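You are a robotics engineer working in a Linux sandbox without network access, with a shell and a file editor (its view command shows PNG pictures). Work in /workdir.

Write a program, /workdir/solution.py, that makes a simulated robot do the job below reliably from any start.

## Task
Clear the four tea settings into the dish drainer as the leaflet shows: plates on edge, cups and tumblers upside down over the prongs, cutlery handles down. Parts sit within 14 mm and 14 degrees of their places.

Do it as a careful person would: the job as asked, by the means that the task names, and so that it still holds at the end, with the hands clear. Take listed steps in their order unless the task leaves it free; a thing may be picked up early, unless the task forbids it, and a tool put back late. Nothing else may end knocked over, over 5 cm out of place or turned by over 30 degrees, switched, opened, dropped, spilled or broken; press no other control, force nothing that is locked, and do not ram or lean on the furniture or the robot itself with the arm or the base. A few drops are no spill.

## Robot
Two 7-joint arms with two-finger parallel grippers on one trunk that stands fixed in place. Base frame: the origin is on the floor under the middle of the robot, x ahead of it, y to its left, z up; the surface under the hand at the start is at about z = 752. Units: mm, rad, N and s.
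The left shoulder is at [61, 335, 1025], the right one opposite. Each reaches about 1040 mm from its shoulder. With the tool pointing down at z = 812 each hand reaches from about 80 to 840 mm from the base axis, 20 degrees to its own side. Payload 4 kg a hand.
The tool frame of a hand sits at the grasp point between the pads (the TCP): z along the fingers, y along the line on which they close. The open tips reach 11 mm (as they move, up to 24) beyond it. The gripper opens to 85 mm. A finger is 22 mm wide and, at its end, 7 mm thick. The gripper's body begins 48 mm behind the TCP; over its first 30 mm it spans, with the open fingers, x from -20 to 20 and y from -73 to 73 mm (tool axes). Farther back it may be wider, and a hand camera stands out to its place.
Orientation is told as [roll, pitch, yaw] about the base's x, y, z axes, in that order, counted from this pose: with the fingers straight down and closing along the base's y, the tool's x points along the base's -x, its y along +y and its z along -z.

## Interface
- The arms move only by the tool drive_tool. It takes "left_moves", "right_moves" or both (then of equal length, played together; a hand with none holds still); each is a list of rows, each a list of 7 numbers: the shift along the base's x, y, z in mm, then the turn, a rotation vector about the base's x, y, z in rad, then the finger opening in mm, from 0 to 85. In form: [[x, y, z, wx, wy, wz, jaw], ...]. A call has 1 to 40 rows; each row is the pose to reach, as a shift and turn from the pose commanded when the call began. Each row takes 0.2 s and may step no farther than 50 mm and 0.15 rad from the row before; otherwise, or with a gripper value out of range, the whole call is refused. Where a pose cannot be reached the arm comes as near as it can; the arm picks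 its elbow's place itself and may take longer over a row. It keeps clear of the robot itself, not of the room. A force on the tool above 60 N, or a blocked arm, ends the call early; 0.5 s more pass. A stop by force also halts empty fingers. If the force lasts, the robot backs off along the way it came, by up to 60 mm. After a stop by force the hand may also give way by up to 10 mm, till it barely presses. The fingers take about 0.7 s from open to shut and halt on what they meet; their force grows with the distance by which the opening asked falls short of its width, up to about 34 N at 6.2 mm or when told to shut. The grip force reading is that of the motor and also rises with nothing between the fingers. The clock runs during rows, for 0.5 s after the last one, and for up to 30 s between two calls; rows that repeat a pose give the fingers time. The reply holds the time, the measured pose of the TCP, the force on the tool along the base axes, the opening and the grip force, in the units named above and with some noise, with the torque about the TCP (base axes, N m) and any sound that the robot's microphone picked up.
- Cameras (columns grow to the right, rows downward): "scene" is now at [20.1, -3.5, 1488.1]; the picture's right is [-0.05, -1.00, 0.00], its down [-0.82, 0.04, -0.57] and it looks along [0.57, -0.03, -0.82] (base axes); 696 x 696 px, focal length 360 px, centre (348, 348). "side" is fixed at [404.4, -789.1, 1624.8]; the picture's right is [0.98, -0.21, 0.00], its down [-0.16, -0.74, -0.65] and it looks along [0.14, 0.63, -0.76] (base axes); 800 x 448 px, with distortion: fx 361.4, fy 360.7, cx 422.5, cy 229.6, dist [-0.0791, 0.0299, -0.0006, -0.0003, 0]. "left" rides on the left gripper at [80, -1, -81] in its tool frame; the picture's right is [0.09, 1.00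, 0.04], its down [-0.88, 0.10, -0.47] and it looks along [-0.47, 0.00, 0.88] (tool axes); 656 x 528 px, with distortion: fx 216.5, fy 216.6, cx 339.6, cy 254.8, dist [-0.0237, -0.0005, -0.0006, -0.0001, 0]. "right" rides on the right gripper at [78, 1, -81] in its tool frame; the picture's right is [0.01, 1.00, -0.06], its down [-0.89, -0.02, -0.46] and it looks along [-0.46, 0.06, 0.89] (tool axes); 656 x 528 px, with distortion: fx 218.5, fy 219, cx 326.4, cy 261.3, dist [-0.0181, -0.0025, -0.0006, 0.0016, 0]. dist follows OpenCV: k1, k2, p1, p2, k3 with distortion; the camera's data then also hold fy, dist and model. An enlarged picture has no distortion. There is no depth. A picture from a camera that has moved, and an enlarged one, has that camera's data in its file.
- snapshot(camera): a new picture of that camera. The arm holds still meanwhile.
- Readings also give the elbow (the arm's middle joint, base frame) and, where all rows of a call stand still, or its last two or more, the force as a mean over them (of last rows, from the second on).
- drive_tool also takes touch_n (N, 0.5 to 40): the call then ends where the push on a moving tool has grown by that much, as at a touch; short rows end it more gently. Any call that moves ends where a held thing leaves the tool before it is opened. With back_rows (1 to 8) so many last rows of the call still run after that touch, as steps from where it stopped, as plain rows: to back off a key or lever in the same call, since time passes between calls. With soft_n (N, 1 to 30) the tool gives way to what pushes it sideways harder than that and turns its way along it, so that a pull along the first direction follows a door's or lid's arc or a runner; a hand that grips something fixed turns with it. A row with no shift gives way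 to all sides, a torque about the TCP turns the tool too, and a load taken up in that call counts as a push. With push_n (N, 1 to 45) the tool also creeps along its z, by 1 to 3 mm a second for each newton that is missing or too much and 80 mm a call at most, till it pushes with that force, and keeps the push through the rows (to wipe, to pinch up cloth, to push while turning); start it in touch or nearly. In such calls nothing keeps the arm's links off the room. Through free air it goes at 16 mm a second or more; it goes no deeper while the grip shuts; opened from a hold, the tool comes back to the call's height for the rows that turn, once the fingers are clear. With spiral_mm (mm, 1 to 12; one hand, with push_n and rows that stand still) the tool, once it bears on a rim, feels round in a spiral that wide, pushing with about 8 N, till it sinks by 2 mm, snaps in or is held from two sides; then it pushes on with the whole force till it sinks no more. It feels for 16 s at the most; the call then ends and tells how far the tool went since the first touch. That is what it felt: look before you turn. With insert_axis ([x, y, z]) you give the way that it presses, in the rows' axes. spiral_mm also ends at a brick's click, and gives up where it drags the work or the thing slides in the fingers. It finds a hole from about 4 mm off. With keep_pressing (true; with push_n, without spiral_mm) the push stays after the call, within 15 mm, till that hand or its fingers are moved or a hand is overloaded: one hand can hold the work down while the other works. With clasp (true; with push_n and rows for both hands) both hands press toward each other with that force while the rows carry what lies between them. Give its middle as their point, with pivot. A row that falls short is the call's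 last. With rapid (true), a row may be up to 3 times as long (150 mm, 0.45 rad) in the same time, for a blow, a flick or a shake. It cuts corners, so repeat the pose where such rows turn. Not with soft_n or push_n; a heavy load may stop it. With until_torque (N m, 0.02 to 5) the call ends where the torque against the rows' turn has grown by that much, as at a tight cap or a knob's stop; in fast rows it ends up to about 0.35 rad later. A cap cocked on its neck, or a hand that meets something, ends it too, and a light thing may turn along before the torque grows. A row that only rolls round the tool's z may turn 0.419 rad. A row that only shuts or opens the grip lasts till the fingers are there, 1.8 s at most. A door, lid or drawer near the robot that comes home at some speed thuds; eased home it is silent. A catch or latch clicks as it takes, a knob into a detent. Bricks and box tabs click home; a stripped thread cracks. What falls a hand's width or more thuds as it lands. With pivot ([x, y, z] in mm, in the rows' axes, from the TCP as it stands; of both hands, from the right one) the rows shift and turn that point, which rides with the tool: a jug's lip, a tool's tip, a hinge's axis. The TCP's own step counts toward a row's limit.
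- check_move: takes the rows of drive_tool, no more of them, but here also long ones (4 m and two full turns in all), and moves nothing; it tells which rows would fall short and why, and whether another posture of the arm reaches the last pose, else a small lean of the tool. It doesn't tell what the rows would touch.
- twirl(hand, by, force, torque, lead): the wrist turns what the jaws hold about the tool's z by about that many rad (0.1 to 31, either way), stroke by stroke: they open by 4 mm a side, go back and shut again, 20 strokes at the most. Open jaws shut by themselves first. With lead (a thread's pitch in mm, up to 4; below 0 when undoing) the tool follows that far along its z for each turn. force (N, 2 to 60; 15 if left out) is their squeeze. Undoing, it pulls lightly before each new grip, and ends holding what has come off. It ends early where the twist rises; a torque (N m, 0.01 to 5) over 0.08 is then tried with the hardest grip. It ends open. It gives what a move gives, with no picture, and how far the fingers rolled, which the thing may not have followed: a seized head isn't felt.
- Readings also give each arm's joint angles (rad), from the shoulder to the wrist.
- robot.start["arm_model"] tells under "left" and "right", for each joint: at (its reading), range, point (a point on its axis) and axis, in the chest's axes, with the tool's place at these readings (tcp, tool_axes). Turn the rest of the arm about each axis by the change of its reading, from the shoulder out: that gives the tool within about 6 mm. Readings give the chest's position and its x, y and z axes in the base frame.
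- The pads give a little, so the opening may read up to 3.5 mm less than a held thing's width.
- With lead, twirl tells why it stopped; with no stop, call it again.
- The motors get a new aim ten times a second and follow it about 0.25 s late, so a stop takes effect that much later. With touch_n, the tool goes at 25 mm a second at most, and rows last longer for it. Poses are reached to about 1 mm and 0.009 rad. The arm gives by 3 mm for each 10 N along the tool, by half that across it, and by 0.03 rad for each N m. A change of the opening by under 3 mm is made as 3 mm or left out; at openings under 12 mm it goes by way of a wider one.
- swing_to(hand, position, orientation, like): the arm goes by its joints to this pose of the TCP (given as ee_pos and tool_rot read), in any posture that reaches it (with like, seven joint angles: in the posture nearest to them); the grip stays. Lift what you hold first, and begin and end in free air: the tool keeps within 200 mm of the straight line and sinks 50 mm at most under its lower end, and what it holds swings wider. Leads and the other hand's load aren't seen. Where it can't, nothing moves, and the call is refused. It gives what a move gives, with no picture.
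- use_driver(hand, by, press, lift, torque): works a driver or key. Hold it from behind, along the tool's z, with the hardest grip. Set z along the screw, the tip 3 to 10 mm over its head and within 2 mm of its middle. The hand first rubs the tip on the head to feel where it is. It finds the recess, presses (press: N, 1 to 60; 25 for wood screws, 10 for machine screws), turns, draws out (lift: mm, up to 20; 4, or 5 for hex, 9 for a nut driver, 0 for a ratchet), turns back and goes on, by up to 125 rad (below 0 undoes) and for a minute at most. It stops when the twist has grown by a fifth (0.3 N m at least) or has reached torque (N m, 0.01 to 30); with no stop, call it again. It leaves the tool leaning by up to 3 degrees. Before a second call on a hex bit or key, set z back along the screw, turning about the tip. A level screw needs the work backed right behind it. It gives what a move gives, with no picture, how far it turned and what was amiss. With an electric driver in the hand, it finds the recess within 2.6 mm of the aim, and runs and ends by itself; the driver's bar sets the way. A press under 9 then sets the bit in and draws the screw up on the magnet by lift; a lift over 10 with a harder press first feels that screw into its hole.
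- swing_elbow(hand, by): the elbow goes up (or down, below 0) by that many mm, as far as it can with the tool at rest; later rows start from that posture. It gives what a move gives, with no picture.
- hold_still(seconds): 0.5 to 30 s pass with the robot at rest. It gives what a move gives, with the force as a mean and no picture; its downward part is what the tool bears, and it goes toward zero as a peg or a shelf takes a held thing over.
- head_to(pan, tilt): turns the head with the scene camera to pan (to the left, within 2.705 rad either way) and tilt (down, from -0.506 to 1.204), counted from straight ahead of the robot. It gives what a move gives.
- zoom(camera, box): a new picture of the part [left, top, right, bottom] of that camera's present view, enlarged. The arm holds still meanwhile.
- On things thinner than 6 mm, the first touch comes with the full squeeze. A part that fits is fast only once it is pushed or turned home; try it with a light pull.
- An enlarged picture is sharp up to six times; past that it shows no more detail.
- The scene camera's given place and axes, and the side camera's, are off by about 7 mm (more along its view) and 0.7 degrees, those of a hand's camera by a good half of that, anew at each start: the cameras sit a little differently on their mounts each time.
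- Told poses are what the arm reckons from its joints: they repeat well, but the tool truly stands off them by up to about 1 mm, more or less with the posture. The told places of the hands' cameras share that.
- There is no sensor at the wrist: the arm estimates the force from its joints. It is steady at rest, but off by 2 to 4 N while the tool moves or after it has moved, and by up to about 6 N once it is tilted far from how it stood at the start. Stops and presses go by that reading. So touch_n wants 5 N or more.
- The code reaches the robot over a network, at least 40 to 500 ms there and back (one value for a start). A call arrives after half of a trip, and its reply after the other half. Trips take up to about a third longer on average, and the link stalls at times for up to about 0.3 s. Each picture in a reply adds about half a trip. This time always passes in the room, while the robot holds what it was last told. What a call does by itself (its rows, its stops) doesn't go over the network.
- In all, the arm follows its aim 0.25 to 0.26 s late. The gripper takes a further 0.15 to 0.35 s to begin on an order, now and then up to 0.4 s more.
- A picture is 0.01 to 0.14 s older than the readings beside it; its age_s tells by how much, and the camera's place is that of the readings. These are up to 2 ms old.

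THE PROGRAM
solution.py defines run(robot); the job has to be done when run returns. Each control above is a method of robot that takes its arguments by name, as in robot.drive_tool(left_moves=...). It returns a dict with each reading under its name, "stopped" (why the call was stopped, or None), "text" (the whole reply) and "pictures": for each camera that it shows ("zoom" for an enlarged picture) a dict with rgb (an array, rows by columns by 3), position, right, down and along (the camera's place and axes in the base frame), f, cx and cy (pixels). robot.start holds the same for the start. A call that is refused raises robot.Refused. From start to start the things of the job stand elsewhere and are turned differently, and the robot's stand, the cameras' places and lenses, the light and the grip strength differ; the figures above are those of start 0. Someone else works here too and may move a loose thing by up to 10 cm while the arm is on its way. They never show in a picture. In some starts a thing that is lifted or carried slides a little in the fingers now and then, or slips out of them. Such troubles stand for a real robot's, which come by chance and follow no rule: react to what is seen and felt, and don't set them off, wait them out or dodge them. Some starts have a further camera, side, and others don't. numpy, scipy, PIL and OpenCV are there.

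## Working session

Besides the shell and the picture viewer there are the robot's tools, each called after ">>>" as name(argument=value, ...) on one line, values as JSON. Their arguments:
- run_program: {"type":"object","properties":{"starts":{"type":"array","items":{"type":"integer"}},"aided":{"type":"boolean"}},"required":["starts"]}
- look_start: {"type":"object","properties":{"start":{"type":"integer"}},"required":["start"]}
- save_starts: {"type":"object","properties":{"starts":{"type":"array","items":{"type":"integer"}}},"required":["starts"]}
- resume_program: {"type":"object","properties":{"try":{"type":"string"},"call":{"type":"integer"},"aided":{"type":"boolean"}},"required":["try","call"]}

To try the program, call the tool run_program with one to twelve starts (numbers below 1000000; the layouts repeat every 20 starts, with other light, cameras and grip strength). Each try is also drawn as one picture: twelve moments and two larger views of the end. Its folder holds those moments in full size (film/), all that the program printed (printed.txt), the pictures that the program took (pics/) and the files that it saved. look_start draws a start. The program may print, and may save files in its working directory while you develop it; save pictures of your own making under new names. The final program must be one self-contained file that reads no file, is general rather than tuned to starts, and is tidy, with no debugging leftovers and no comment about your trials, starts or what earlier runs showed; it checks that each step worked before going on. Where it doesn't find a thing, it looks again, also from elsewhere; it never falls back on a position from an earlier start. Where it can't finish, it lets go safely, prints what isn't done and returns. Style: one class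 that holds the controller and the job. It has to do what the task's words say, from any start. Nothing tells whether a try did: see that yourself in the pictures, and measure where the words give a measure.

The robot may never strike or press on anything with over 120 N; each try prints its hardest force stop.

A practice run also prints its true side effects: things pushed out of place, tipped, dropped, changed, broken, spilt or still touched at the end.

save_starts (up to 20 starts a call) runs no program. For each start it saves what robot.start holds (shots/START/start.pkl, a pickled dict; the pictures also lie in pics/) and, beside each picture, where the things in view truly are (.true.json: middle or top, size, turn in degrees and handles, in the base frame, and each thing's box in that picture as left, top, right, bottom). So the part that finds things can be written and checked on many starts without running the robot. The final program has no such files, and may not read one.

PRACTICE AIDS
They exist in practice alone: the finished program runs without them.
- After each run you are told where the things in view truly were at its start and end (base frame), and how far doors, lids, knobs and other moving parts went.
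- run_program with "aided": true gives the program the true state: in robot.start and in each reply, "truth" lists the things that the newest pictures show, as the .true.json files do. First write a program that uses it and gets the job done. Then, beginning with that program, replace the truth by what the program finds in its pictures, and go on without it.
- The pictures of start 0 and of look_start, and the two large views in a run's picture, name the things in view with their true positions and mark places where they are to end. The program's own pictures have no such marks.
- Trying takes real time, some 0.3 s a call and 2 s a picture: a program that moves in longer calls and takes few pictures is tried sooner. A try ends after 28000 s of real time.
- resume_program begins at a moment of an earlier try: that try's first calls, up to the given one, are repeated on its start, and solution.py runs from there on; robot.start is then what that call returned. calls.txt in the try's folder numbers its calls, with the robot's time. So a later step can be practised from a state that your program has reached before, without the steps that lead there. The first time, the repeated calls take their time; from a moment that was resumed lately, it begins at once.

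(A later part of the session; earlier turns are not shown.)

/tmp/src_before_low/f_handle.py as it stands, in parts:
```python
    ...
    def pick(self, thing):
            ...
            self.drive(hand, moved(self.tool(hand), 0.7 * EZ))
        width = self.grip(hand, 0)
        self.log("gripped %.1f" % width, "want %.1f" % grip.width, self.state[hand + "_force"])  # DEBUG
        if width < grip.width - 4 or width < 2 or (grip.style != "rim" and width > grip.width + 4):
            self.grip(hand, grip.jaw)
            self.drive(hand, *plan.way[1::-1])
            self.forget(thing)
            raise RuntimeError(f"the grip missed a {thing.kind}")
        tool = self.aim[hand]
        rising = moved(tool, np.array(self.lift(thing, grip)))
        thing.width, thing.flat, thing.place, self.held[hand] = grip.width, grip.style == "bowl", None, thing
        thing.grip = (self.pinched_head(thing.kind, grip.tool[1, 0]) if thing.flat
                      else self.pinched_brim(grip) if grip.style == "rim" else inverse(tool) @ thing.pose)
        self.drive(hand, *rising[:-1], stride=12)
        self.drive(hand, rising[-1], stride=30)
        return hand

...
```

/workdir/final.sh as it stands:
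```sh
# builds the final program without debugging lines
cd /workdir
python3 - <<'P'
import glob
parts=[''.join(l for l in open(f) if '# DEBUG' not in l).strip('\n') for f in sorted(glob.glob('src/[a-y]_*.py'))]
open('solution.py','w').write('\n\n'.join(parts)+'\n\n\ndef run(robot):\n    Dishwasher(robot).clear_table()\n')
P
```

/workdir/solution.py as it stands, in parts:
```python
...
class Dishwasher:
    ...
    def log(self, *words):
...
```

```bash
cd /workdir && cat src/f_handle.py
```

```text
    # ------------------------------------------------------------- grips and places

    @cache
    def grips(self, kind):
        """The ways to hold a thing: the tool's pose in the thing's frame, the width, the opening and a cost."""
        s, grips = self.scale, []

        def add(style, tips, z, y, width, jaw, cost, **more):
            for flip in (1, -1):
                tool = pose(np.array(tips) - self.tip(width) * z, axes(z, flip * np.cross(y, z)))
                grips.append(Record(style=style, tool=tool, width=width, jaw=jaw, cost=cost, **more))

        if kind in CUTLERY:
            end, width, _ = s * CUTLERY[kind].max(0)
            for roll, tilt, at, depth, jaw in product(range(0, 360, 90), (0, -12, 12, -24, 24),
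                                                      (-12, -3, -21, 6, -33, -45), (10, 7.5, 5, 2, -1), (19, 14)):
                _, y, z = (turn(EX, roll * DEG) @ turn(EY, tilt * DEG) @ DOWN).T
                tips = (at, 0, np.interp(at, *CUTLERY[kind].T[::2])) + (depth + 0.5) * z
                add("handle" if depth > 6 else "shallow", tips, z, y, 4 if roll % 180 else 6, jaw,
                    abs(tilt) / 20 + abs(at + 12) / 15 + (10 - depth) / 3 + (19 - jaw) / 8)
            for roll in range(-60, 61, 20) if kind == "spoon" else ():
                add("bowl", (end - 30, 0, 0), -EX, turn(EX, roll * DEG) @ EZ, 8, 22 + abs(roll) / 6, 3 + abs(roll) / 60)
            for tilt in (0, -15, 15, -30, 30):
                z = turn(EY, tilt * DEG) @ -EX
                for jaw, depth in product((44, 2 * width + 10), (9, -8 if kind == "fork" else 3)):
                    add("head", (end - 21, 0, -2 if kind == "fork" else 2.5) + depth * z, z, EY, 2 * width, jaw,
                        abs(tilt) / 15 + (44 - jaw) / 10 + (9 - depth) / 3)
        elif kind in VESSELS:
            (mouth, height), foot = s * np.array(ROUND[kind].mouth), s * ROUND[kind].foot[0]
            ends = (("mouth", height - 13, mouth + 0.3, 0), ("foot", 15, foot + 1.3, 180))
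            for (style, level, radius, flip), spin, tilt in product(ends, range(0, 180, 15), range(-90, 91, 15)):
                y = heading(spin * DEG)
                z = turn(y, (flip + tilt) * DEG) @ -EZ
                if (kind == "tumbler" or 45 <= spin <= 135) and (style == "mouth" or abs(tilt) <= 45):
                    for play, depth in ((20, 10), (20, 5), (12, 10), (7, 5)):
                        add(style, level * EZ + depth * z, z, y, 2 * radius, 2 * radius + play,
                            min((tilt / 25) ** 2, 3) + (20 - play) / 8 + (10 - depth) / 3)
        else:
            for spin in np.arange(0, 360, 10) * DEG:
                out = heading(spin)
                y, z = self.brim_axes(out, BRIM_SLOPE)
                add("brim", self.pinch_point(out) + self.tip(4) * z, z, y, 4, 18, 0.0)
                for tilt, jaw in ((45 * DEG, 22), (60 * DEG, 22), (72 * DEG, 34), (84 * DEG, 34)):
                    y, z = self.brim_axes(out, tilt)
                    depth = (15.5 - 10 * np.cos(tilt)) / np.sin(tilt) + self.tip(4) - self.tip(jaw)
                    add("rim", s * (74.7 * out + 17 * EZ) - (jaw / 2 - 2) * y + depth * z, z, y, 4, jaw,
                        (tilt / DEG - 52) ** 2 / 500, out=out, tilt=tilt)
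        return grips

    @staticmethod
    def brim_axes(out, tilt):
        """For fingers that come at a plate's rim at this tilt: the way to the lower one and the way they point."""
        return np.sin(tilt) * out - np.cos(tilt) * EZ, -np.cos(tilt) * out - np.sin(tilt) * EZ

    def pinch_point(self, out, short=0.0):
        """Where the TCP is on a plate whose brim lies flat between the pads."""
        y, z = self.brim_axes(out, BRIM_SLOPE)
        return 9.3 * EZ + 13.1 * y - (self.scale * 74.7 + 13.3 + short) * z

    def places(self, kind, spins=(0,)):
        """The poses in which a thing is to end, for each of its four places and each turn about its axis."""
        s = self.scale
        if kind in CUTLERY:
            spots = [(u - OFFSET_IN_HOLE, HOLE_V[kind], HOLE_FLOOR + CUTLERY[kind][-1, 0]) for u in HOLE_U]
            rotation = axes(-EX, EZ)
        elif kind == "plate":
            spots, rotation = [(u - 9.3, SLOT_V, SLOT_Z) for u in SLOT_U], axes(EX, EZ)
        else:
            spots, rotation = [(PRONG_U[kind], v, RACK_FLOOR + ROUND[kind].mouth[1]) for v in PRONG_V], axes(-EZ, EX)
        return self.rack @ pose(s * np.array(spots)[:, None], rotation @ turn(EZ, spins))

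    def free_places(self, kind):
        return sorted({0, 1, 2, 3} - {thing.place for thing in self.things if thing.kind == kind})

    def free_place(self, hand, kind):
        """The place to fill next: holes from the hand's own side, slots from the left, prongs from the far end."""
        return self.free_places(kind)[-1 if hand == "right" and kind in CUTLERY else 0]

    def placing_ways(self, hand, thing, grip, width, least=2.0):
        """The ways down to the next free place for a thing held like this, and their costs."""
        kind = thing.kind
        spins = np.arange(0, 360, 10) * DEG if kind in ("plate", "tumbler") else np.zeros(1)
        tools = self.places(kind, spins)[self.free_place(hand, kind)] @ inverse(grip)
        depth = self.scale * (HOLE_TOP - HOLE_FLOOR if kind in CUTLERY else 78 if kind == "plate"
                              else PRONG_TOP[kind] - RACK_FLOOR)
        heights = (depth + (60 if kind in VESSELS else 85), depth + 12, 0)
        ways = np.stack([moved(tools, height * EZ) for height in heights], 1)
        gaps = self.hand_gap(hand, tools, width + 9, self.solids(thing))
        lean = np.arccos(np.clip(-tools[:, 2, 2], -1, 1))
        costs = np.maximum(0, 10 - gaps) / 3 + 2 * lean ** 2
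        return ways, np.where((gaps > least) & (lean < 55 * DEG), costs, np.inf)

    # ------------------------------------------------------------------ picking up

    def plan_pick(self, hand, thing, *without):
        grips = self.grips(thing.kind)
        grips = [grip for grip in grips if (thing.pose @ grip.tool)[2, 2] < -0.6
                 and (grip.style != "rim" or thing.pose[2, 2] > 0.8)]
        if not grips:
            return None
        tools = thing.pose @ np.array([grip.tool for grip in grips])
        near = tools @ pose((0, 0, -42 if thing.kind in VESSELS else -26))
        costs = [grip.cost for grip in grips] + 4 * (1 + tools[:, 2, 2]) * (thing.kind != "plate")
        jaws, solids = np.array([grip.jaw for grip in grips]), self.solids(thing, *without)
        support = [solid for solid in solids if self.gap(thing.pose[None, :3, 3], 0, [solid]) < 1]
        others = [solid for solid in solids if not any(solid is part for part in support)]
        for jaw in set(jaws):
            same = jaws == jaw
            gaps = np.minimum(*(self.hand_gap(hand, poses[same], jaw, others) for poses in (tools, near)))
            touching = (gaps < 1) | (self.hand_gap(hand, tools[same], jaw, support) < 0)
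            wanted = 1 if thing.kind in CUTLERY else 14
            costs[same] += np.where(touching, np.inf, np.maximum(0, wanted - gaps) / 3)
        if thing.kind in CUTLERY:
            between_tips = carry(tools, list(product((-10, 0, 10), range(-8, 9, 4), [self.tip(4) - 3])))
            costs[self.gap(between_tips, 2.5, self.rack_solids()) < 0] = np.inf
        if thing.kind == "cup":
            placing = self.placing_ways(hand, thing, inverse(tools) @ thing.pose, grips[0].width)[1]
            costs += np.minimum(placing, 6) * [grip.style == "foot" for grip in grips]
        lifted = moved(tools, np.array([self.lift(thing, grip)[-1] for grip in grips]))
        plan = self.choose(hand, np.stack([moved(near, 55 * EZ), near, tools, lifted], 1), costs)
        if plan:
            plan.grip = grips[plan.index]
        return plan

    def pick(self, thing):
        """Picks a thing up and returns the hand that holds it."""
        hand = thing.picker or self.nearer_hand(self.middle(thing))
        for again in (False, True):
            plan = self.plan_pick(hand, thing) or self.plan_pick(OTHER[hand], thing)
            if not plan and thing.last is not None:
                self.forget(thing)
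            hand = required(plan, f"no hand gets at a {thing.kind}").hand
            change = difference(self.aim[hand], plan.way[0])
            if not again or length(change[:3]) > 25 or length(change[3:]) > 0.3:
                self.empty(hand)
                self.travel(plan)
                self.drive(hand, self.aim[hand])
                self.check_place(hand, thing)
        grip = plan.grip
        self.log("pick", hand, grip.style, "cost %.1f" % plan.cost, "z", plan.way[2][:3, 2], "jaw %.0f" % grip.jaw, plan.q)  # DEBUG
        self.grip(hand, grip.jaw, rest=0)
        self.drive(hand, thing.pose @ grip.tool @ inverse(plan.way[2]) @ plan.way[1], stride=25, rest=1)
        self.check_place(hand, thing)
        target = thing.pose @ grip.tool
        if length(target[:3, 3] - plan.way[2][:3, 3]) > 12 or not self.descend(hand, target):
            self.drive(hand, *plan.way[1::-1])
            raise RuntimeError(f"the fingers did not get round a {thing.kind}")
        if grip.style == "shallow":
            self.drive(hand, moved(target, -7 * EZ), stride=2, touch_n=7)
            self.drive(hand, moved(self.tool(hand), 0.7 * EZ))
        width = self.grip(hand, 0)
        self.log("gripped %.1f" % width, "want %.1f" % grip.width, self.state[hand + "_force"])  # DEBUG
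        if width < grip.width - 4 or width < 2 or (grip.style != "rim" and width > grip.width + 4):
            self.grip(hand, grip.jaw)
            self.drive(hand, *plan.way[1::-1])
            self.forget(thing)
            raise RuntimeError(f"the grip missed a {thing.kind}")
        tool, rest = self.aim[hand], thing.pose
        rising = moved(tool, np.array(self.lift(thing, grip)))
        thing.width, thing.flat, thing.place, self.held[hand] = grip.width, grip.style == "bowl", None, thing
        thing.grip = (self.pinched_head(thing.kind, grip.tool[1, 0]) if thing.flat
                      else self.pinched_brim(grip) if grip.style == "rim" else inverse(tool) @ thing.pose)
        self.drive(hand, *rising[:-1], stride=12)
        self.drive(hand, rising[-1], stride=30)
        self.log("lifted %.1f" % self.opening(hand))  # DEBUG
        # The fingers close further on a tapered vessel that slides, and so loose a grip must not be turned over.
        if thing.kind in VESSELS and self.opening(hand) < width - 1.4:
            self.set_down(hand, moved(tool, -18 * EZ), doubt=22)
            thing.pose = rest
            self.let_go(hand)
            raise RuntimeError(f"a {thing.kind} slid in the fingers and was put back")
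        return hand

    def check_place(self, hand, thing):
        """Looks at a thing that the hand is about to take, and at its neighbours."""
        known = [other for other in self.things if other.pose is not None]
        cameras = [hand] + ["scene"] * self.is_in_drainer(thing)
        self.review([self.look(camera, self.middle(thing), 130 if thing.kind == "plate" else 90)
                     for camera in cameras], thing)
        for other in known:
            if other.pose is None:
                raise RuntimeError(f"a {other.kind} is no longer where it was")

    def descend(self, hand, *targets):
        """Goes gently through poses; tells whether the tool got to the last one before it touched anything."""
        self.drive(hand, *targets, stride=5, touch_n=8)
        return length(self.tool(hand)[:3, 3] - targets[-1][:3, 3]) < 2.8

    @staticmethod
    def lift(thing, grip):
        """The shifts that lift a thing; a lying plate first rises about its far side till it is between the pads."""
        shifts = [4 * EZ]
        if grip.style == "rim":
            shifts = [125 * (np.sin(a) * EZ + (np.cos(a) - 1) * thing.pose[:3, :3] @ grip.out)
                      for a in np.linspace(0, grip.tilt - 20 * DEG, 5)[1:]]
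        return shifts + [shifts[-1] + 12 * EZ, shifts[-1] + 95 * EZ]

    def pinched_brim(self, grip):
        """The pose in the tool frame into which the pads turn a plate that they take by its rim."""
        z = self.brim_axes(grip.out, BRIM_SLOPE)[1]
        return inverse(pose(self.pinch_point(grip.out, -10 * (grip.tilt > 80 * DEG)), axes(z, grip.tool[:3, 0])))

    def pinched_head(self, kind, way_round=1.0):
        """The pose in the tool frame of a piece of cutlery whose head lies flat between the pads."""
        z = turn(EY, -BOWL_SLOPE) @ -EX
        tcp = (self.scale * CUTLERY[kind][-1, 0] - 19) * EX + (11 - self.tip(8)) * z
        return inverse(pose(tcp, axes(z, way_round * EY)))

    def look_at(self, thing, *cameras):
        return [self.look(camera, self.middle(thing), 70 if thing.kind in VESSELS else 100) for camera in cameras]

    def measure_grip(self, hand, cameras):
        """The pose in the tool frame in which the cameras and the head show the held thing."""
        thing = self.held[hand]
        kind, expected = thing.kind, thing.pose
        pads = self.tool(hand) @ pose((0, 0, self.tip(thing.width) - 9))
        depths = range(-36 if kind in VESSELS else -8, 13, 4)
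        changes = product(range(-10, 11, 5), [0], depths, (-0.08, 0, 0.08), np.arange(-14, 15) * 5 * DEG, [0])
        slid = pads @ nudged(np.eye(4), np.array(list(changes))) @ inverse(pads) @ expected
        turns, trust = (0.016, 0.06, 0.015), 0.15
        if thing.flat:
            slid, trust = pads @ pose(rotation=turn(EZ, [[0], [np.pi]])) @ inverse(pads) @ slid, 0.04
        elif thing.last is not None and kind != "plate":
            rolls = np.arange(0, 360, 30 if kind in CUTLERY else 180) * DEG
            slid = self.rolled(kind, slid[:, None], rolls, (inverse(expected) @ pads)[0, 3])
            turns, trust = (0.06, 0.06, 0.06), 0.04
        self.refit(self.look_at(thing, *cameras, "scene"), thing,
                   self.freedom(kind, expected, (2.5, 0.6, 2.5), turns, pads), slid, trust)
        return inverse(self.tool(hand)) @ self.nearest_twin(kind, thing.pose, expected)

    def check_grip(self, hand, *cameras):
        """Corrects how a held thing sits in the fingers; a large slide spoils the plan that was made for it."""
        thing = self.held[hand]
        # A slide has to show against a second background too.
        for aside in (0, 12):
            self.drive(hand, moved(self.aim[hand], aside * (EZ - self.rack[:3, 0])))
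            grip = self.measure_grip(hand, cameras)
            change = difference(thing.grip, grip)
            if length(change[:3]) < 7 and length(change[3:]) < 7 * DEG:
                break
        thing.grip, thing.pose = grip, self.tool(hand) @ grip
        required(length(change[:3]) < 22 and length(change[3:]) < 15 * DEG, f"a {thing.kind} has slid in the fingers")

    # ---------------------------------------------------------------- handing over

    def receiving_grips(self, giver):
        """Up to three grips for the other hand that keep clear of the giver, each with its plan for the place."""
        thing, taker = self.held[giver], OTHER[giver]
        balls = self.hand_balls(giver, thing.width + 14)
        giving = carry(inverse(thing.grip), balls[:, :3])
        clear, offers, chosen = [], [], []
        for grip in self.grips(thing.kind):
            if grip.style in ("head", "foot") and grip.jaw > grip.width + 15:
                own = self.hand_balls(taker, grip.jaw)
                apart = length(carry(grip.tool, own[:, :3])[:, None] - giving, axis=2) - own[:, 3:] - balls[:, 3]
                if apart.min() > 3:
                    clear.append(Record(**dict(vars(grip), cost=grip.cost + max(0, 16 - apart.min()) / 6)))
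        clear = sorted(clear, key=lambda grip: grip.cost)[:160]
        for grip in clear:
            ways, costs = self.placing_ways(taker, thing, inverse(grip.tool), grip.width)
            offers += [(grip, way, cost + grip.cost) for way, cost in zip(ways, costs) if np.isfinite(cost)]
        while offers and len(chosen) < 3:
            grips, ways, costs = zip(*offers)
            plan = self.choose(taker, ways, costs, effort=0.0)
            if not plan:
                break
            chosen.append((grips[plan.index], plan))
            offers = [offer for offer in offers if offer[0] is not grips[plan.index]]
        return chosen or [(grip, Record(cost=0.0, q=self.joints(taker))) for grip in clear[:3]]

    def meeting_at(self, spot, giver, grip, placing):
        """The best way for both hands to meet over a spot, as low as they can, with the taker in this grip."""
        thing, taker = self.held[giver], OTHER[giver]
        giving, back = inverse(thing.grip), pose((0, 0, -70))
        tools = {giver: np.array([giving, giving @ back]), taker: np.array([grip.tool @ back, grip.tool])}
        across = SIDE[giver] * (grip.tool[:3, 2] - giving[:3, 2])
        centre = pose(self.scale * middle_of(thing.kind), axes(across, giving[:3, 1]))
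        yaw, tilt, roll = np.transpose(list(product((0, -25 * SIDE[giver]), (0, -25, 25), range(0, 360, 30)))) * DEG
        poses = pose(spot + 150 * EZ, turn(EZ, yaw) @ turn(EX, tilt) @ turn(EY, roll) @ axes(EY, EX)) @ inverse(centre)
        solids, low = self.solids(), np.ones(len(poses), bool)
        for rise in (0, 40, 40, 35, 35):
            poses[low, 2, 3] += rise
            gaps = [self.hand_gap(hand, poses[low, None] @ tools[hand], 70, solids).min(1) for hand in HANDS]
            low[low] = np.min(gaps + [self.gap(poses[low, None, :3, 3], 60, solids)], 0) < 35
        poses, postures = poses[~low], {}
        sideways = np.abs((poses @ giving)[:, :3, 1] @ unit(spot + 200 * EZ - self.lens["scene"]["position"]))
        costs = placing.cost + (poses[:, 2, 3] - spot[2] - 150) / 70
        costs += 8 * np.maximum(0, 0.5 - sideways) * (thing.kind in CUTLERY)
        for hand in HANDS:
            postures[hand], more = self.best_postures(hand, poses[:, None] @ tools[hand], 1.0)
            costs += more
        costs += 0.6 * np.abs(postures[taker] - placing.q).max(1)
        costs += np.where(self.gap_between_arms(giver, postures[giver], postures[taker], 45) < 60, np.inf, 0)
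        return [Record(cost=costs[k], grip=grip,
                       plans={hand: Record(hand=hand, way=poses[k] @ tools[hand], q=postures[hand][k])
                              for hand in HANDS})
                for k in np.argsort(costs)[:1] if np.isfinite(costs[k])]

    def plan_meeting(self, giver):
        """Plans a hand-over, beside the drainer if that can be: what falls between its pegs can't be got out."""
        offers, meetings = self.receiving_grips(giver), []
        for order, (u, v) in enumerate(((335, 30), (320, -60), (250, -60), (0, -60))):
            spot = carry(self.rack, (-SIDE[giver] * u, v, 0))
            meetings += [meeting for offer in offers for meeting in self.meeting_at(spot, giver, *offer)]
            if any(meeting.cost < 7 + 2 * order for meeting in meetings):
                break
        if not meetings:
            raise RuntimeError(f"a {self.held[giver].kind} can't be passed to the other hand")
        return min(meetings, key=lambda meeting: meeting.cost + self.variety * self.random.random())

    def hand_over(self, giver):
        """Passes the held thing to the other hand, which takes it by the end that is to be on top."""
        thing, taker = self.held[giver], OTHER[giver]
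        meeting = self.plan_meeting(giver)
        grip = meeting.grip
        self.log("meet cost %.1f" % meeting.cost, carry(inverse(self.rack), meeting.plans[taker].way[1][:3, 3]).round(), meeting.plans[giver].q, meeting.plans[taker].q)  # DEBUG
        self.empty(taker)
        self.travel(meeting.plans[giver])
        self.travel(meeting.plans[taker], alone=True)
        self.drive(taker, self.aim[taker])
        self.check_grip(giver, giver, taker)
        target = self.nearest_twin(thing.kind, thing.pose, meeting.plans[taker].way[1] @ inverse(grip.tool)) @ grip.tool
        self.drive(taker, target @ pose((0, 0, -36)), jaw=grip.jaw, stride=12)
        reached = self.descend(taker, target)
        width = self.grip(taker, 0) if reached else 0
        self.log("taken %.1f" % width, "want %.1f" % grip.width, self.state[taker + "_force"], self.state[giver + "_force"])  # DEBUG
        if abs(width - grip.width) > 4:
            self.grip(taker, grip.jaw)
            self.drive(taker, meeting.plans[taker].way[0])
            raise RuntimeError(f"the {taker} hand did not get hold of a {thing.kind}")
        self.held[giver], self.held[taker] = None, thing
        thing.grip, thing.width = inverse(self.tool(taker)) @ thing.pose, grip.width
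        thing.last, thing.flat = None, False
        self.grip(giver, self.opening(giver) + 14)
        self.drive(giver, self.aim[giver] @ pose((0, 0, -70)), stride=25)
        return taker

    @staticmethod
    def nearest_twin(kind, frame, other):
        """A thing's pose; for one that is round all over, turned about its axis to be nearest to another."""
        return pose(frame[:3, 3], axes(frame[:3, 2], other[:3, 0])) if kind in ("plate", "tumbler") else frame
```

```bash
cd /workdir && cat dev/ed.py && python3 - <<'P'
import sys
sys.path.insert(0,'dev')
s=open('src/f_handle.py').read()
a=s.index('        self.log("lifted %.1f"')
b=s.index('        return hand\n\n    def check_place')
s=s[:a]+s[b:]
s=s.replace("        tool, rest = self.aim[hand], thing.pose\n","        tool = self.aim[hand]\n")
open('src/f_handle.py','w').write(s)
P
sh final.sh; diff sol_044.py solution.py
```

```text
def sub(f,a,b):
    s=open('/workdir/src/'+f).read(); assert s.count(a)==1,(f,a,s.count(a)); open('/workdir/src/'+f,'w').write(s.replace(a,b))
def method(f,name,text):
    """replace a whole method"""
    import re
    s=open('/workdir/src/'+f).read(); m=re.search(r'(    @staticmethod\n)?    def '+name+r'\(.*?(?=\n    def |\n    @static|\n    # ---|\Z)',s,re.S); assert m,(f,name)
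    open('/workdir/src/'+f,'w').write(s[:m.start()]+(text.strip('\n')+'\n' if text else '')+s[m.end()+(not text):])
79,80c79,80
< # Pictures tell the roll of a slim, shiny piece only roughly, so it counts for less.
< ROLL_TRUST = {"fork": 0.6, "spoon": 0.4}
---
> # Pictures tell the roll of a slim, shiny piece only roughly, so it counts for less against the piece.
> ROLL_TRUST = 0.7
297c297
<         """Middles of the balls of 55 mm radius that cover the upper arm and the forearm."""
---
>         """Middles of the balls of 55 mm radius that cover the shoulder's column, the upper arm and the forearm."""
301c301
<                                for a, b in ((1, 3), (3, 5))], 1)
---
>                                for a, b in ((0, 1), (1, 3), (3, 5))], 1)
494a495
>         """Takes the arm by its joints to a posture; tells whether it got there, give or take the elbow."""
502c503
<         return self.note(hand, reply, target)
---
>         return self.note(hand, reply, target) and np.abs(self.joints(hand) - q).max() < 1.2
1739c1740
<     def is_seated(self, thing, place, lenience=1.0):
---
>     def is_seated(self, thing, place, lenience, roll_trust=ROLL_TRUST):
1743c1744
<         trust = (1, 1, ROLL_TRUST.get(thing.kind, 1))
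---
>         trust = (1, 1, roll_trust if thing.kind in CUTLERY else 1)
1762c1763
<         for sight in ((0.0, 0.2), *SIGHTS[1:]):
---
>         for sight, roll_trust in zip(((0.0, 0.2), *SIGHTS[1:]), (1, 1, ROLL_TRUST)):
1768c1769
<             if seen and self.is_seated(thing, thing.place, lenience):
---
>             if seen and self.is_seated(thing, thing.place, lenience, roll_trust):
```

```bash
cd /workdir && cat src/a_head.py src/b_arm.py
```

```text
"""Clears four tea settings into the dish drainer with two arms.

Lengths are in mm and angles in rad; poses are 4 x 4 matrices in the base frame.
Sizes of the crockery and the drainer are nominal and are multiplied by the scale
measured on the cutlery block. The drainer's own frame lies on the table under its
middle, with u to the right, v away from the robot and z up.
"""
from copy import copy
from functools import cache
from itertools import islice, product
from types import SimpleNamespace as Record

import cv2
import numpy as np
from scipy import ndimage
from scipy.optimize import least_squares
from scipy.spatial.transform import Rotation

HANDS = ("left", "right")
OTHER = {"left": "right", "right": "left"}
SIDE = {"left": 1.0, "right": -1.0}
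EX, EY, EZ = np.eye(3)
DOWN = np.diag([-1.0, 1.0, -1.0])
DEG = np.pi / 180
STRIDE, TWIST = 45.0, 0.13
CAMERA_DOUBT = {"scene": (8.0, 0.014), "left": (4.0, 0.007), "right": (4.0, 0.007)}

ROUGH_TABLE = 752.0
HOLE_U = (-177.0, -133.0, -89.0, -45.0)
HOLE_V = {"fork": -61.1, "spoon": -108.9}
HOLE_RADIUS, HOLE_TOP, HOLE_FLOOR = 8.6, 67.7, 10.0
TRAY = np.array([(-210.0, -143.0, 0.0), (210.0, 143.0, 3.0)])
BLOCK = np.array([(-197.0, -128.0, 0.0), (-26.0, -42.0, HOLE_TOP)])
SLOT_U = (-174.0, -126.4, -78.6, -31.0)
SLOT_V, SLOT_Z, PEG_TOP = 53.2, 90.0, 95.6
PRONG_U = {"tumbler": 48.0, "cup": 138.6}
PRONG_TOP = {"tumbler": 57.0, "cup": 44.0}
PRONG_V = (100.5, 34.0, -33.0, -100.0)
RACK_FLOOR = 10.0

# Crockery: origin under the foot, z to the mouth, x to the handle; circles are (radius, z).
ROUND = {"plate": Record(mouth=(74.5, 16.3), foot=(42.0, 0.0), rings=((70.8, 16.9), (64.7, 16.2))),
         "cup": Record(mouth=(25.1, 53.8), foot=(23.5, 2.0), rings=((23.0, 53.4),)),
         "tumbler": Record(mouth=(23.3, 77.4), foot=(20.8, 2.0), rings=((21.9, 76.8),))}
HANDLE = np.array([(26, 0, 42.7), (30, 0, 42.9), (34.5, 0, 43), (38.5, 0, 41.3), (40.5, 0, 37), (40.5, 0, 31),
                   (40.5, 0, 26), (38.5, 0, 21), (33.5, 0, 17.8), (29.5, 0, 16.8), (25.5, 0, 15.8)])
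# A ring that shows white from above and blue from beneath: radius, both heights, least sine of the view's slope.
WHITE_RING = {"plate": (67.7, 16.5, 13.5, 0.5), "cup": (13.0, 53.8, 0.0, 0.35)}
BRIM_SLOPE = 16.5 * DEG
VESSELS = ("cup", "tumbler")

# Cutlery: origin in the middle, x to the head, z to the hollow side; rows are (x, half width, z).
CUTLERY = {"fork": np.array([(-67.3, 0, -4.9), (-66, 2.7, -5), (-63, 3.9, -5.2), (-54, 3.8, -5.7), (-42, 3.4, -4.8),
                             (-29, 2.8, -3.1), (-4, 1.9, -0.6), (8, 1.9, 0.1), (12, 2.8, 0), (20, 6.3, -0.8),
                             (26, 8, -2.6), (32, 8.5, -4.9), (36, 8.4, -5.7), (42, 8.2, -6.1), (48, 8, -4.8),
                             (58, 7.8, 0.6), (67.3, 7.4, 7)]),
           "spoon": np.array([(-59.2, 0, -5), (-58.2, 2.6, -5.1), (-55.7, 3.7, -5.4), (-46, 3.6, -5.5),
                              (-26, 2.9, -2.7), (-2, 2, 2.8), (13, 1.8, 5.6), (19.7, 2.6, 5.1), (24.3, 7, 4),
                              (30.3, 10.8, 3.4), (38.3, 12.1, 3.2), (46.3, 10.9, 3.5), (53.3, 7.8, 4.1),
                              (57.8, 3.6, 4.7), (59.2, 0, 4.8)])}
# Lines past the ends and beside the neck, along which the edges of a wire would go on but not those of cutlery.
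BLANKS = {"fork": (((-70, 3.6, -5), (-100, 3.6, -5)), ((70, 7.4, 7), (95, 7.4, 7)), ((70, 3, 7), (95, 3, 7)),
                   ((-30, 8.2, -3), (10, 8.2, -1))),
          "spoon": (((-62, 3.4, -5), (-92, 3.4, -5)), ((62, 3.4, 5), (77, 3.4, 5)), ((-15, 11.5, 1), (15, 11.5, 3)))}
# Only the few edges that run across a slim piece tell where it lies lengthwise, so they count for more.
CROSSWISE_WEIGHT = 3.0
# The back of the spoon's bowl is what this map makes of the unit sphere below z = -0.6.
BOWL = np.array([(23.8, 0, 0, 40.3), (0, 14.8, 0, 0), (0.3, 0, 19.5, 15.3), (0, 0, 0, 1)])
BOWL_SLOPE = 8 * DEG
HEIGHT_ON_PLATE = {"fork": 21.3, "spoon": 19.7}
HEIGHT_ASTRAY = 15.0
OFFSET_IN_HOLE = 3.3
PLAY_IN_HOLE = {"fork": 5.0, "spoon": 0.6}
LEAN_IN_HOLE = {"fork": 6.0 * DEG, "spoon": 3.5 * DEG}

LEAFLET_STEPS = (("spoon", "fork"), ("plate",), ("cup", "tumbler"))
KINDS = sum(LEAFLET_STEPS, ())
SEATED_MM, SEATED_RAD = 12.0, 12.5 * DEG
# Pictures tell the roll of a slim, shiny piece only roughly, so it counts for less against the piece.
ROLL_TRUST = 0.7
HINTED, FOUND, SURE = 0.25, 0.36, 0.48
SIGHTS = ((0.0, -0.65), (0.55, -0.15), (-0.55, -0.15))
GUESSES, SETTLING = 10000, np.array([6, 3, 3, 0.1, 0.15, 0.08])
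PARKING = ((400, 360), (370, 480), (270, 600), (130, 680))
TRIES = 15


def unit(v):
    v = np.asarray(v, float)
    return v / np.maximum(np.linalg.norm(v, axis=-1, keepdims=True), 1e-9)


def turn(axis, angle):
    """Rotation matrices about one axis, for one angle or many."""
    x, y, z = unit(axis)
    k = np.array([[0, -z, y], [z, 0, -x], [-y, x, 0]])
    angle = np.asarray(angle, float)[..., None, None]
    return np.eye(3) + np.sin(angle) * k + (1 - np.cos(angle)) * (k @ k)


def pose(position=(0, 0, 0), rotation=np.eye(3)):
    """One pose, or many from rows of positions and rotations."""
    matrix = np.zeros(np.broadcast_shapes(np.shape(position)[:-1], np.shape(rotation)[:-2]) + (4, 4))
    matrix[..., :3, :3], matrix[..., :3, 3], matrix[..., 3, 3] = rotation, position, 1
    return matrix


def axes(z, x):
    """The rotation with this z axis and an x axis as near to x as can be."""
    z = unit(z)
    y = unit(np.cross(z, x))
    return np.column_stack([np.cross(y, z), y, z])


def moved(poses, shift):
    return pose(poses[..., :3, 3] + shift, poses[..., :3, :3])


def carry(poses, points):
    """Points given in the frame of each pose, in the outer frame."""
    points = np.asarray(points, float)
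    if points.ndim == 1:
        return poses[..., :3, :3] @ points + poses[..., :3, 3]
    return points @ np.swapaxes(poses[..., :3, :3], -1, -2) + poses[..., None, :3, 3]


def difference(start, end):
    """The shift and the rotation vector that lead from one pose to the other."""
    twist = Rotation.from_matrix(end[:3, :3] @ start[:3, :3].T).as_rotvec()
    return np.r_[end[:3, 3] - start[:3, 3], twist]


def nudged(start, change):
    """The inverse of difference."""
    rotation = Rotation.from_rotvec(change[..., 3:]).as_matrix()
    return pose(start[..., :3, 3] + change[..., :3], rotation @ start[..., :3, :3])


def heading(angle):
    return np.stack([np.cos(angle), np.sin(angle), np.zeros_like(angle)], -1)


def middle_of(kind):
    return EZ * ROUND[kind].mouth[1] / 2 if kind in ROUND else np.zeros(3)


def edge_of(kind):
    """Points along one edge of a piece of cutlery."""
    rows = CUTLERY[kind]
    x = np.union1d(rows[:, 0], np.arange(-50.0, 10, 10))
    return np.stack([x, np.interp(x, rows[:, 0], rows[:, 1]), np.interp(x, rows[:, 0], rows[:, 2])], 1)


def required(result, trouble):
    if not result:
        raise RuntimeError(trouble)
    return result


inverse = np.linalg.inv
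length = np.linalg.norm


class Dishwasher:
    """The controller of both arms and the job that they do."""

    def __init__(self, robot):
        self.robot = robot
        self.state = dict(robot.start)
        self.aim = {hand: self.tool(hand) for hand in HANDS}
        self.jaw = {hand: min(85.0, self.state[hand + "_opening"]) for hand in HANDS}
        self.held = {hand: None for hand in HANDS}
        self.arm = {hand: self.read_arm(hand) for hand in HANDS}
        self.mount = {hand: inverse(self.tool(hand)) @ self.told_pose(robot.start["pictures"][hand])
                      for hand in HANDS}
        self.lens = dict(robot.start["pictures"])
        self.camera_error = {name: np.eye(4) for name in CAMERA_DOUBT}
        self.rack = None
        self.scale = 1.0
        self.table = ROUGH_TABLE
        self.grey = {}
        self.things = [Record(kind=kind, pose=None, last=None, place=None, grip=None, width=0.0, flat=False,
                              picker=None, votes=0.0, tries=0) for kind in KINDS for _ in range(4)]
        self.furniture = []
        self.first_survey = None
        self.first_finds = []
        self.aside = {}
        self.variety = 0.0
        self.random = np.random.default_rng(0)

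    # ------------------------------------------------------------------ kinematics

    def tool(self, hand):
        rotation = Rotation.from_euler("xyz", self.state[hand + "_tool_rot"]).as_matrix()
        return pose(self.state[hand + "_ee_pos"], rotation @ DOWN)

    def joints(self, hand):
        return np.array(self.state[hand + "_joint angles"])

    def opening(self, hand):
        return self.state[hand + "_opening"]

    def read_arm(self, hand):
        model = self.robot.start["arm_model"][hand]
        chest = pose(self.state["chest position"], np.transpose(self.state["chest axes"]))
        tool = pose(model["tcp"], Rotation.from_matrix(np.transpose(model["tool_axes"])).as_matrix())
        low, high = np.transpose(model["range"])
        return Record(at=np.array(model["at"]), low=low, high=high, points=carry(chest, model["point"]),
                      axes=unit(model["axis"]) @ chest[:3, :3].T, tool=chest @ tool)

    def forward(self, hand, q):
        """Joint points, joint axes and tool poses for rows of joint angles."""
        arm = self.arm[hand]
        chain = np.tile(np.eye(4), (len(q), 1, 1))
        link = chain.copy()
        points, directions = [], []
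        for point, axis, angle in zip(arm.points, arm.axes, (q - arm.at).T):
            points.append(carry(chain, point))
            directions.append(chain[:, :3, :3] @ axis)
            link[:, :3, :3] = turn(axis, angle)
            link[:, :3, 3] = point - link[:, :3, :3] @ point
            chain = chain @ link
        return np.stack(points, 1), np.stack(directions, 1), chain @ arm.tool

    def solve(self, hand, q, targets, rounds=6, oriented=True):
        """The joint angles near q that reach the targets, and the room left to the joints' ends."""
        q = np.array(q)
        for remaining in range(rounds, -1, -1):
            points, directions, tools = self.forward(hand, q)
            offset = targets[:, :3, :3] @ np.swapaxes(tools[:, :3, :3], 1, 2)
            twist = (offset - np.swapaxes(offset, 1, 2))[:, (2, 0, 1), (1, 2, 0)] / 2
            error = np.concatenate([(targets[:, :3, 3] - tools[:, :3, 3]) / 400, twist * oriented], 1)
            if not remaining:
                break
            levers = np.cross(directions, tools[:, None, :3, 3] - points)
            rates = np.concatenate([levers / 400, directions * oriented], 2)
            normal = np.swapaxes(rates, 1, 2) @ rates + 2e-4 * np.eye(6)
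            step = (rates @ np.linalg.solve(normal, error[..., None]))[..., 0]
            q += step / np.maximum(1, np.abs(step).max(1, keepdims=True) / 0.4)
        arm = self.arm[hand]
        room = np.minimum(q - arm.low - [0, 0, 0, 0.2, 0, 0, 0], arm.high - q).min(1)
        return q, np.where(length(error, axis=1) < 2e-3, room, -1.0)

    def postures(self, hand, targets):
        """Arm postures for each target, over elbow places and both bends of the wrist."""
        arm, side = self.arm[hand], SIDE[hand]
        shoulder = np.r_[arm.points[0, :2], arm.points[1, 2]]
        upper, lower = length(arm.points[3] - arm.points[1]), length(arm.points[5] - arm.points[3])
        wrists = targets[:, :3, 3] - length(arm.tool[:3, 3] - arm.points[5]) * targets[:, :3, 2] - shoulder
        span = length(wrists, axis=1)
        within = np.flatnonzero((span > 250) & (span < upper + lower - 3))
        index, swivel, bend = (a.ravel() for a in np.meshgrid(within, (-0.7, -0.3, 0.1, 0.45, 0.8, 1.15), (1, -1)))
        if not len(index):
            return index, np.zeros((0, 7))
        wrist, span = wrists[index], span[index, None]
        outward = side * unit(np.cross(EZ, wrist))
        upward = side * np.cross(unit(wrist), outward)
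        along = (upper ** 2 - lower ** 2 + span ** 2) / (2 * span)
        bulge = np.cos(swivel)[:, None] * upward + np.sin(swivel)[:, None] * outward
        elbow = along * unit(wrist) + np.sqrt(upper ** 2 - along ** 2) * bulge
        frame, angles = np.tile(np.eye(3), (len(index), 1, 1)), []
        for direction, sign in ((unit(elbow), 1), (unit(wrist - elbow), 1), (targets[index, :3, 2], bend)):
            x, y, z = np.einsum("nij,ni->jn", frame, direction)
            angles += [np.arctan2(sign * y, sign * x), sign * np.arccos(np.clip(z, -1, 1))]
            frame = frame @ turn(EZ, angles[-2]) @ turn(EY, angles[-1])
        x, y, _ = np.einsum("nij,ni->jn", frame, -targets[index, :3, 0])
        seeds = np.stack(angles + [np.arctan2(y, x)], 1) * [-side, 1, side, 1, side, 1, side]
        q, room = self.solve(hand, seeds, targets[index], 4)
        good = room > 0.08
        return index[good], q[good]

    # ------------------------------------------------------------------- clearance

    @staticmethod
    def tip(opening):
        """How far the finger tips reach beyond the TCP at this opening."""
        return np.sqrt(57.5 ** 2 - (opening / 2 - 5.7) ** 2) - 33.0

    def hand_balls(self, hand, opening):
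        """Balls (x, y, z, radius) in the tool frame that cover the gripper and the wrist."""
        half, tip = opening / 2, self.tip(opening)
        crank = 0.8 * (1 - opening / 85) - 0.12
        knuckle = np.array([28 + 31.7 * np.cos(crank), -83.5 + 31.7 * np.sin(crank)])
        joint = np.array([half + 22, tip - 51])
        finger = [(7.5, half + 4, tip - 4, 4), (2.5, half + 4, tip - 4, 4)]
        finger += [(4.5, half + 7, tip - back, 7.5) for back in (13, 23, 33)]
        finger += [(11, half + 9, tip - 45, 9), (11, (half + 22) / 2, (tip - 122) / 2, 9)]
        finger += [(5, *(joint + part * (knuckle - joint)), 10) for part in (0, 0.33, 0.67, 1)]
        balls = [(a * x, b * y, z, r) for x, y, z, r in finger for a in (-1, 1) for b in (-1, 1)]
        balls += [(0, -14, -72, 26), (0, 14, -72, 26), (0, 0, -103, 42), (0, 0, -135, 44), (-35, 0, -110, 22)]
        balls += [(55, y, -152, 22) for y in (-30, 0, 30)]
        balls += [(0, 0, z, 47) for z in (-175, -215, -260, -309)]
        balls.append((*carry(self.mount[hand], (0, 0, -12)), 30))
        return np.array(balls)

    def arm_balls(self, hand, q):
        """Middles of the balls of 55 mm radius that cover the shoulder's column, the upper arm and the forearm."""
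        points = self.forward(hand, q)[0]
        parts = np.linspace(0.2, 1, 5)[None, :, None]
        return np.concatenate([points[:, [a]] + parts * (points[:, [b]] - points[:, [a]])
                               for a, b in ((0, 1), (1, 3), (3, 5))], 1)

    @staticmethod
    def box(frame, low, high):
        low, high = np.asarray(low, float), np.asarray(high, float)
        return Record(into=inverse(frame @ pose((low + high) / 2)), half=(high - low) / 2)

    @staticmethod
    def ring(frame, inner, outer, low, high):
        return Record(into=inverse(frame @ pose((0, 0, (low + high) / 2))), radius=(inner + outer) / 2,
< truncated lines 311-348 >
...)) for u in (-207, 207)]
        boxes += [((u - 2, v - 2, 0), (u + 2, v + 2, PRONG_TOP[kind])) for kind, u in PRONG_U.items() for v in PRONG_V]
        return [self.box(self.rack, s * np.array(low), s * np.array(high)) for low, high in boxes]

    def solids(self, *without):
        """The table, then all that stands on it, but for the given things and those in the hands."""
        skipped = [id(thing) for thing in (*without, *self.held.values())]
        solids = [self.box(np.eye(4), (-300, -1500, 0), (2500, 1500, self.table))] + self.furniture
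        solids += [] if self.rack is None else self.rack_solids()
        for thing in self.things:
            if id(thing) not in skipped and thing.pose is not None:
                solids += self.solids_of(thing.kind, thing.pose)
        return solids

    def body_balls(self, hand, q, loaded=True):
        """Middles and radii of the balls that cover an arm with its hand and load, for rows of joint angles."""
        balls = self.hand_balls(hand, self.opening(hand))
        if loaded and self.held[hand]:
            balls = np.r_[balls, self.load_balls(self.held[hand])]
        links = self.arm_balls(hand, q)
        points = np.concatenate([carry(self.forward(hand, q)[2], balls[:, :3]), links], 1)
        return points, np.r_[balls[:, 3], np.full(links.shape[1], 55.0)]

    def load_balls(self, thing):
        if thing.kind == "plate":
            balls = [(*(58 * heading(a) + 10 * EZ), 18) for a in np.arange(12) * 30 * DEG] + [(0, 0, 10, 25)]
        elif thing.kind in VESSELS:
            balls = [(0, 0, z, 31) for z in (18, ROUND[thing.kind].mouth[1] - 18)] + [(30, 0, 28, 18)]
        else:
            balls = [(x, 0, 0, 12) for x in range(-60, 61, 20)]
        balls = self.scale * np.array(balls, float)
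        return np.c_[carry(thing.grip, balls[:, :3]), balls[:, 3]]

    def gap_between_arms(self, hand, q, other_q=None, thinnest=8):
        """The distance between the arms with their loads; the robot wants its thick links farther apart."""
        other_q = self.joints(OTHER[hand])[None] if other_q is None else other_q
        (points, radii), (others, other_radii) = (
            (points[:, radii > thinnest], (radii + 22 * (radii > 45))[radii > thinnest])
            for points, radii in (self.body_balls(hand, q), self.body_balls(OTHER[hand], other_q)))
        apart = length(points[:, :, None] - others[:, None], axis=-1)
        return (apart - radii[:, None] - other_radii).min((1, 2))

    def path_gaps(self, hand, path):
        """The clearance of an arm with its load at each step of a path of joint angles."""
        return np.minimum(self.gap(*self.body_balls(hand, path), self.solids()), self.gap_between_arms(hand, path))

    # -------------------------------------------------------------------- planning

    def strain(self, hand, first, ways):
        """How awkward it is to go each way (a row of poses) from each first posture."""
        q, room, bend, stride = first, np.inf, np.inf, 0.0
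        for step in range(ways.shape[1]):
            following, left = self.solve(hand, q, ways[:, step], 6 if step else 1)
            stride = np.maximum(stride, np.abs(following - q).max(1))
            q, room = following, np.minimum(room, left)
            bend = np.minimum(bend, q[:, 5] * np.sign(first[:, 5]))
        gap = self.gap(self.arm_balls(hand, q)[:, :-1], 55.0, self.solids())
        strain = (0.8 * (first[:, 5] < 0) + 12 * np.maximum(0, 0.35 - room) + 6 * np.maximum(0, 0.4 - bend)
                  + 3 * np.maximum(0, 0.3 - first[:, 1]) + 0.5 * np.maximum(0, np.abs(first[:, 2] + 0.5) - 0.5))
        return np.where((room < 0.08) | (gap < 15) | (bend < 0.1) | (stride > 1.2), np.inf, strain)

    def best_postures(self, hand, ways, effort):
        """For each way its best first posture and the cost of taking that up."""
        index, first = self.postures(hand, ways[:, 0])
        costs, best = np.full(len(ways), np.inf), np.zeros((len(ways), 7))
        if len(index):
            change = np.abs(first - self.joints(hand))
            cost = effort * (0.5 * change.max(1) + 0.1 * change.sum(1)) + self.strain(hand, first, ways[index])
            for k in np.argsort(-cost):
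                costs[index[k]], best[index[k]] = cost[k], first[k]
        return best, costs

    def choose(self, hand, ways, costs=0.0, effort=1.0, batch=80):
        """A plan for the cheapest of the ways that the arm can go, or None."""
        ways, costs = np.asarray(ways), costs + self.variety * self.random.random(len(ways))
        order = [k for k in np.argsort(costs, kind="stable") if np.isfinite(costs[k])]
        found = None
        for begin in range(0, len(order), batch):
            part = order[begin:begin + batch]
            if found and found.cost < costs[part[0]] + 0.5:
                break
            q, extra = self.best_postures(hand, ways[part], effort)
            total = extra + costs[part]
            k = int(np.argmin(total))
            if total[k] < (found.cost if found else np.inf):
                found = Record(hand=hand, index=part[k], way=ways[part[k]], q=q[k], cost=total[k])
        return found

    # ---------------------------------------------------------------------- moving

    @staticmethod
    def steps(start, targets, stride, twist):
        """Poses from start through the targets, no farther apart than stride and twist."""
        poses = []
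        for target in targets:
            change = difference(start, target)
            count = int(max(1, np.ceil(length(change[:3]) / stride), np.ceil(length(change[3:]) / twist)))
            poses += [nudged(start, change * k / count) for k in range(1, count + 1)]
            start = target
        return poses

    def note(self, hand, reply, target):
        """Takes in the reply to a move and tells whether the tool got to its target."""
        self.state.update(reply)
        error = difference(self.tool(hand), target)
        arrived = not reply["stopped"] and length(error[:3]) < 6 and length(error[3:]) < 0.05
        self.aim[hand] = target if arrived else self.tool(hand)
        if not arrived or "sound" in reply["text"]: self.log("   short:", hand, reply["stopped"], error.round(2), self.joints(hand), [l for l in reply["text"].split("\n") if not l.startswith(("left_", "right_", "chest", "head"))])  # DEBUG
        if "left the tool" in (reply["stopped"] or ""):
            self.state.update(self.robot.hold_still(seconds=2.0))
        self.check_hold()
        return arrived

    def check_hold(self):
        """Moves the held things along with the hands, and tells from the fingers if one is gone or has rolled flat."""
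        for hand, thing in self.held.items():
            if not thing:
                continue
            thing.pose, opening = self.tool(hand) @ thing.grip, self.opening(hand)
            if opening < (thing.width - 12 if thing.kind in VESSELS else 1.0):
                self.held[hand] = None
                self.forget(thing)
                raise RuntimeError(f"a {thing.kind} slipped out of the {hand} hand")
            if thing.kind in CUTLERY and opening < thing.width - 7:
                thing.grip, thing.width, thing.flat = self.pinched_head(thing.kind), opening, True
                raise RuntimeError(f"a {thing.kind} has rolled flat between the fingers")

    def drive(self, hand, *targets, jaw=None, stride=STRIDE, twist=TWIST, rest=0, **options):
        """Moves the tool in straight lines through the targets; tells whether it got there."""
        if jaw is not None:
            self.jaw[hand] = float(np.clip(jaw, 0, 85))
        poses = self.steps(self.aim[hand], targets, stride, twist) + [targets[-1]] * rest
        for begin in range(0, len(poses), 40):
            part = poses[begin:begin + 40]
            rows = [difference(self.aim[hand], step).tolist() + [self.jaw[hand]] for step in part]
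            if not self.note(hand, self.robot.drive_tool(**{hand + "_moves": rows}, **options), part[-1]):
                return False
        return True

    def grip(self, hand, *openings, rest=1):
        """Takes the fingers through these openings and returns the one that they end at."""
        openings = [float(np.clip(opening, 0, 85)) for opening in openings]
        self.jaw[hand] = openings[-1]
        rows = [[0.0] * 6 + [opening] for opening in openings + openings[-1:] * rest]
        self.note(hand, self.robot.drive_tool(**{hand + "_moves": rows}), self.aim[hand])
        return self.opening(hand)

    def swing(self, hand, q):
        """Takes the arm by its joints to a posture; tells whether it got there, give or take the elbow."""
        target = self.forward(hand, q[None])[2][0]
        rotation = target[:3, :3] @ DOWN
        yaw = np.arctan2(rotation[1, 0], rotation[0, 0])
        rest = turn(EZ, -yaw) @ rotation
        angles = [np.arctan2(-rest[1, 2], rest[1, 1]), np.arctan2(-rest[2, 0], rest[0, 0]), yaw]
        reply = self.robot.swing_to(hand=hand, position=target[:3, 3].tolist(),
                                    orientation=[float(a) for a in angles], like=q.tolist())
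        np.abs(np.array(reply[hand + "_joint angles"]) - q).max() > 0.7 and self.log("   POSTURE", hand, q, reply[hand + "_joint angles"])  # DEBUG
        return self.note(hand, reply, target) and np.abs(self.joints(hand) - q).max() < 1.2

    def follow(self, hand, poses):
        """The joint angles with which the arm would follow these poses, or None where it could not."""
        path = [self.joints(hand)]
        for step in poses:
            q, room = self.solve(hand, path[-1][None], step[None], 3)
            if room[0] < 0.05 or np.abs(q[0] - path[-1]).max() > 0.4:
                return None
            path.append(q[0])

    def is_clear(self, hand, path, wanted):
        """Whether a path keeps the wanted clearance, or near its ends at least the one that they have."""
        gaps = self.path_gaps(hand, path)
        gone = np.r_[0, np.cumsum(np.abs(np.diff(path, axis=0)).max(1))]
        needed = np.minimum(gaps[0] - 2 + 25 * gone, gaps[-1] - 2 + 25 * (gone[-1] - gone))
        return bool(np.all(gaps >= np.minimum(needed, wanted)))

    @staticmethod
    def blend(start, end):
        return np.linspace(start, end, int(np.abs(end - start).max() / 0.07) + 4)

    def paths(self, hand, goal):
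        """Paths of joint angles to a posture, with the TCP on a straight line, then on arches and detours."""
        plain = self.blend(self.joints(hand), goal)
        tools = self.forward(hand, plain)[2]
        part = np.linspace(0, 1, len(plain))[:, None]
        line = tools[0, :3, 3] + part * (tools[-1, :3, 3] - tools[0, :3, 3])
        arch = np.minimum(1, 3.5 * np.minimum(part, 1 - part))
        inward = np.r_[480, SIDE[hand] * 330, 0] - line.mean(0) * [1, 1, 0]
        detours = self.random.uniform((-220, -200, 30), (80, 200, 300), (20, 3))
        for bulge in (*np.outer((0, 50, 110), EZ), *np.outer((60, 140, 240), EZ) + inward, *detours):
            tools[:, :3, 3] = line + arch * bulge
            path, room = self.solve(hand, plain, tools, 8, oriented=False)
            if room[1:-1].min() > min(0.03, room[0] - 0.03):
                yield path
        yield plain

    def can_swing(self, hand, start, end, wanted):
        path = self.blend(start, end)
        points = self.forward(hand, path)[2][:, :3, 3]
        line = np.linspace(points[0], points[-1], len(points))
        return (length(points - line, axis=1).max() < 120 and points[:, 2].min() > line[:, 2].min() - 30
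                and self.is_clear(hand, path, wanted))

    def driven_way(self, plan, path, wanted):
        """Poses along a path by which the arm can be driven into a posture fit for the plan, or None."""
        hand = plan.hand
        tools = self.forward(hand, path)[2]
        marks = [self.aim[hand]]
        for here, following in zip(tools[1:], tools[2:]):
            change = difference(marks[-1], following)
            if length(change[:3]) > STRIDE or length(change[3:]) > TWIST:
                marks.append(here)
        marks = marks[1:] + [plan.way[0]]
        driven = self.follow(hand, self.steps(self.aim[hand], marks, STRIDE, TWIST))
        if driven is None or np.abs(driven[:, 5]).min() < 0.25 or np.abs(driven[-1] - plan.q).max() > 0.9:
            return None
        reached, planned = self.strain(hand, np.array([driven[-1], plan.q]), np.array([plan.way] * 2))
        return marks if reached < planned + 0.4 and self.is_clear(hand, driven, wanted) else None

    def swing_along(self, hand, path, wanted):
        at, last = 0, len(path) - 1
        farthest = last
        while at < last:
            ahead = range(farthest, at, -3)
            to = next((k for k in ahead if self.can_swing(hand, path[at], path[k], wanted - 5)), ahead[-1])
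            try:
                if not self.swing(hand, path[to]):
                    return False
                at, farthest = to, last
            except self.robot.Refused:
                if to - at < 2:
                    return False
                farthest = (at + to) // 2
        return True

    def make_room(self, plan):
        """Takes the other arm as far aside as a plan needs."""
        hand = plan.hand
        passing = next(self.paths(hand, plan.q))
        gaps, aside = self.gap_between_arms(hand, passing), None
        for place in PARKING:
            if gaps[-1] < 80 or gaps.min() < min(45, gaps[0] - 5):
                aside = self.plan_parking(OTHER[hand], place)
                gaps = self.gap_between_arms(hand, passing, aside.q[None])
        if aside:
            self.travel(aside, alone=True)

    def travel(self, plan, alone=False):
        """Takes the arm through free air to the beginning of a planned way; the other arm makes room."""
        hand, blocked = plan.hand, 0
        if not alone:
            self.make_room(plan)
        for wanted in (30, 30, 15, 8):
            paths = islice(self.paths(hand, plan.q), 2 * blocked, None)
            path = next((path for path in paths if self.is_clear(hand, path, wanted)), None)
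            if path is not None:
                marks = self.driven_way(plan, path, wanted)
                if self.drive(hand, *marks) if marks else self.swing_along(hand, path, wanted):
                    return
                blocked += 1
        raise RuntimeError(f"the {hand} arm finds no free way")

    def plan_parking(self, hand, place):
        position = (place[0], SIDE[hand] * place[1], self.table + 270)
        ways = pose(position, turn(EZ, np.arange(0, 360, 20) * DEG) @ DOWN)[:, None]
        return required(self.choose(hand, ways), f"the {hand} arm can't get out of the way")

    def park(self, hand):
        """Takes the hand up and out to its own side."""
        self.travel(self.plan_parking(hand, PARKING[0]))

    def inner_first(self):
        return sorted(HANDS, key=lambda hand: SIDE[hand] * self.aim[hand][1, 3])
```

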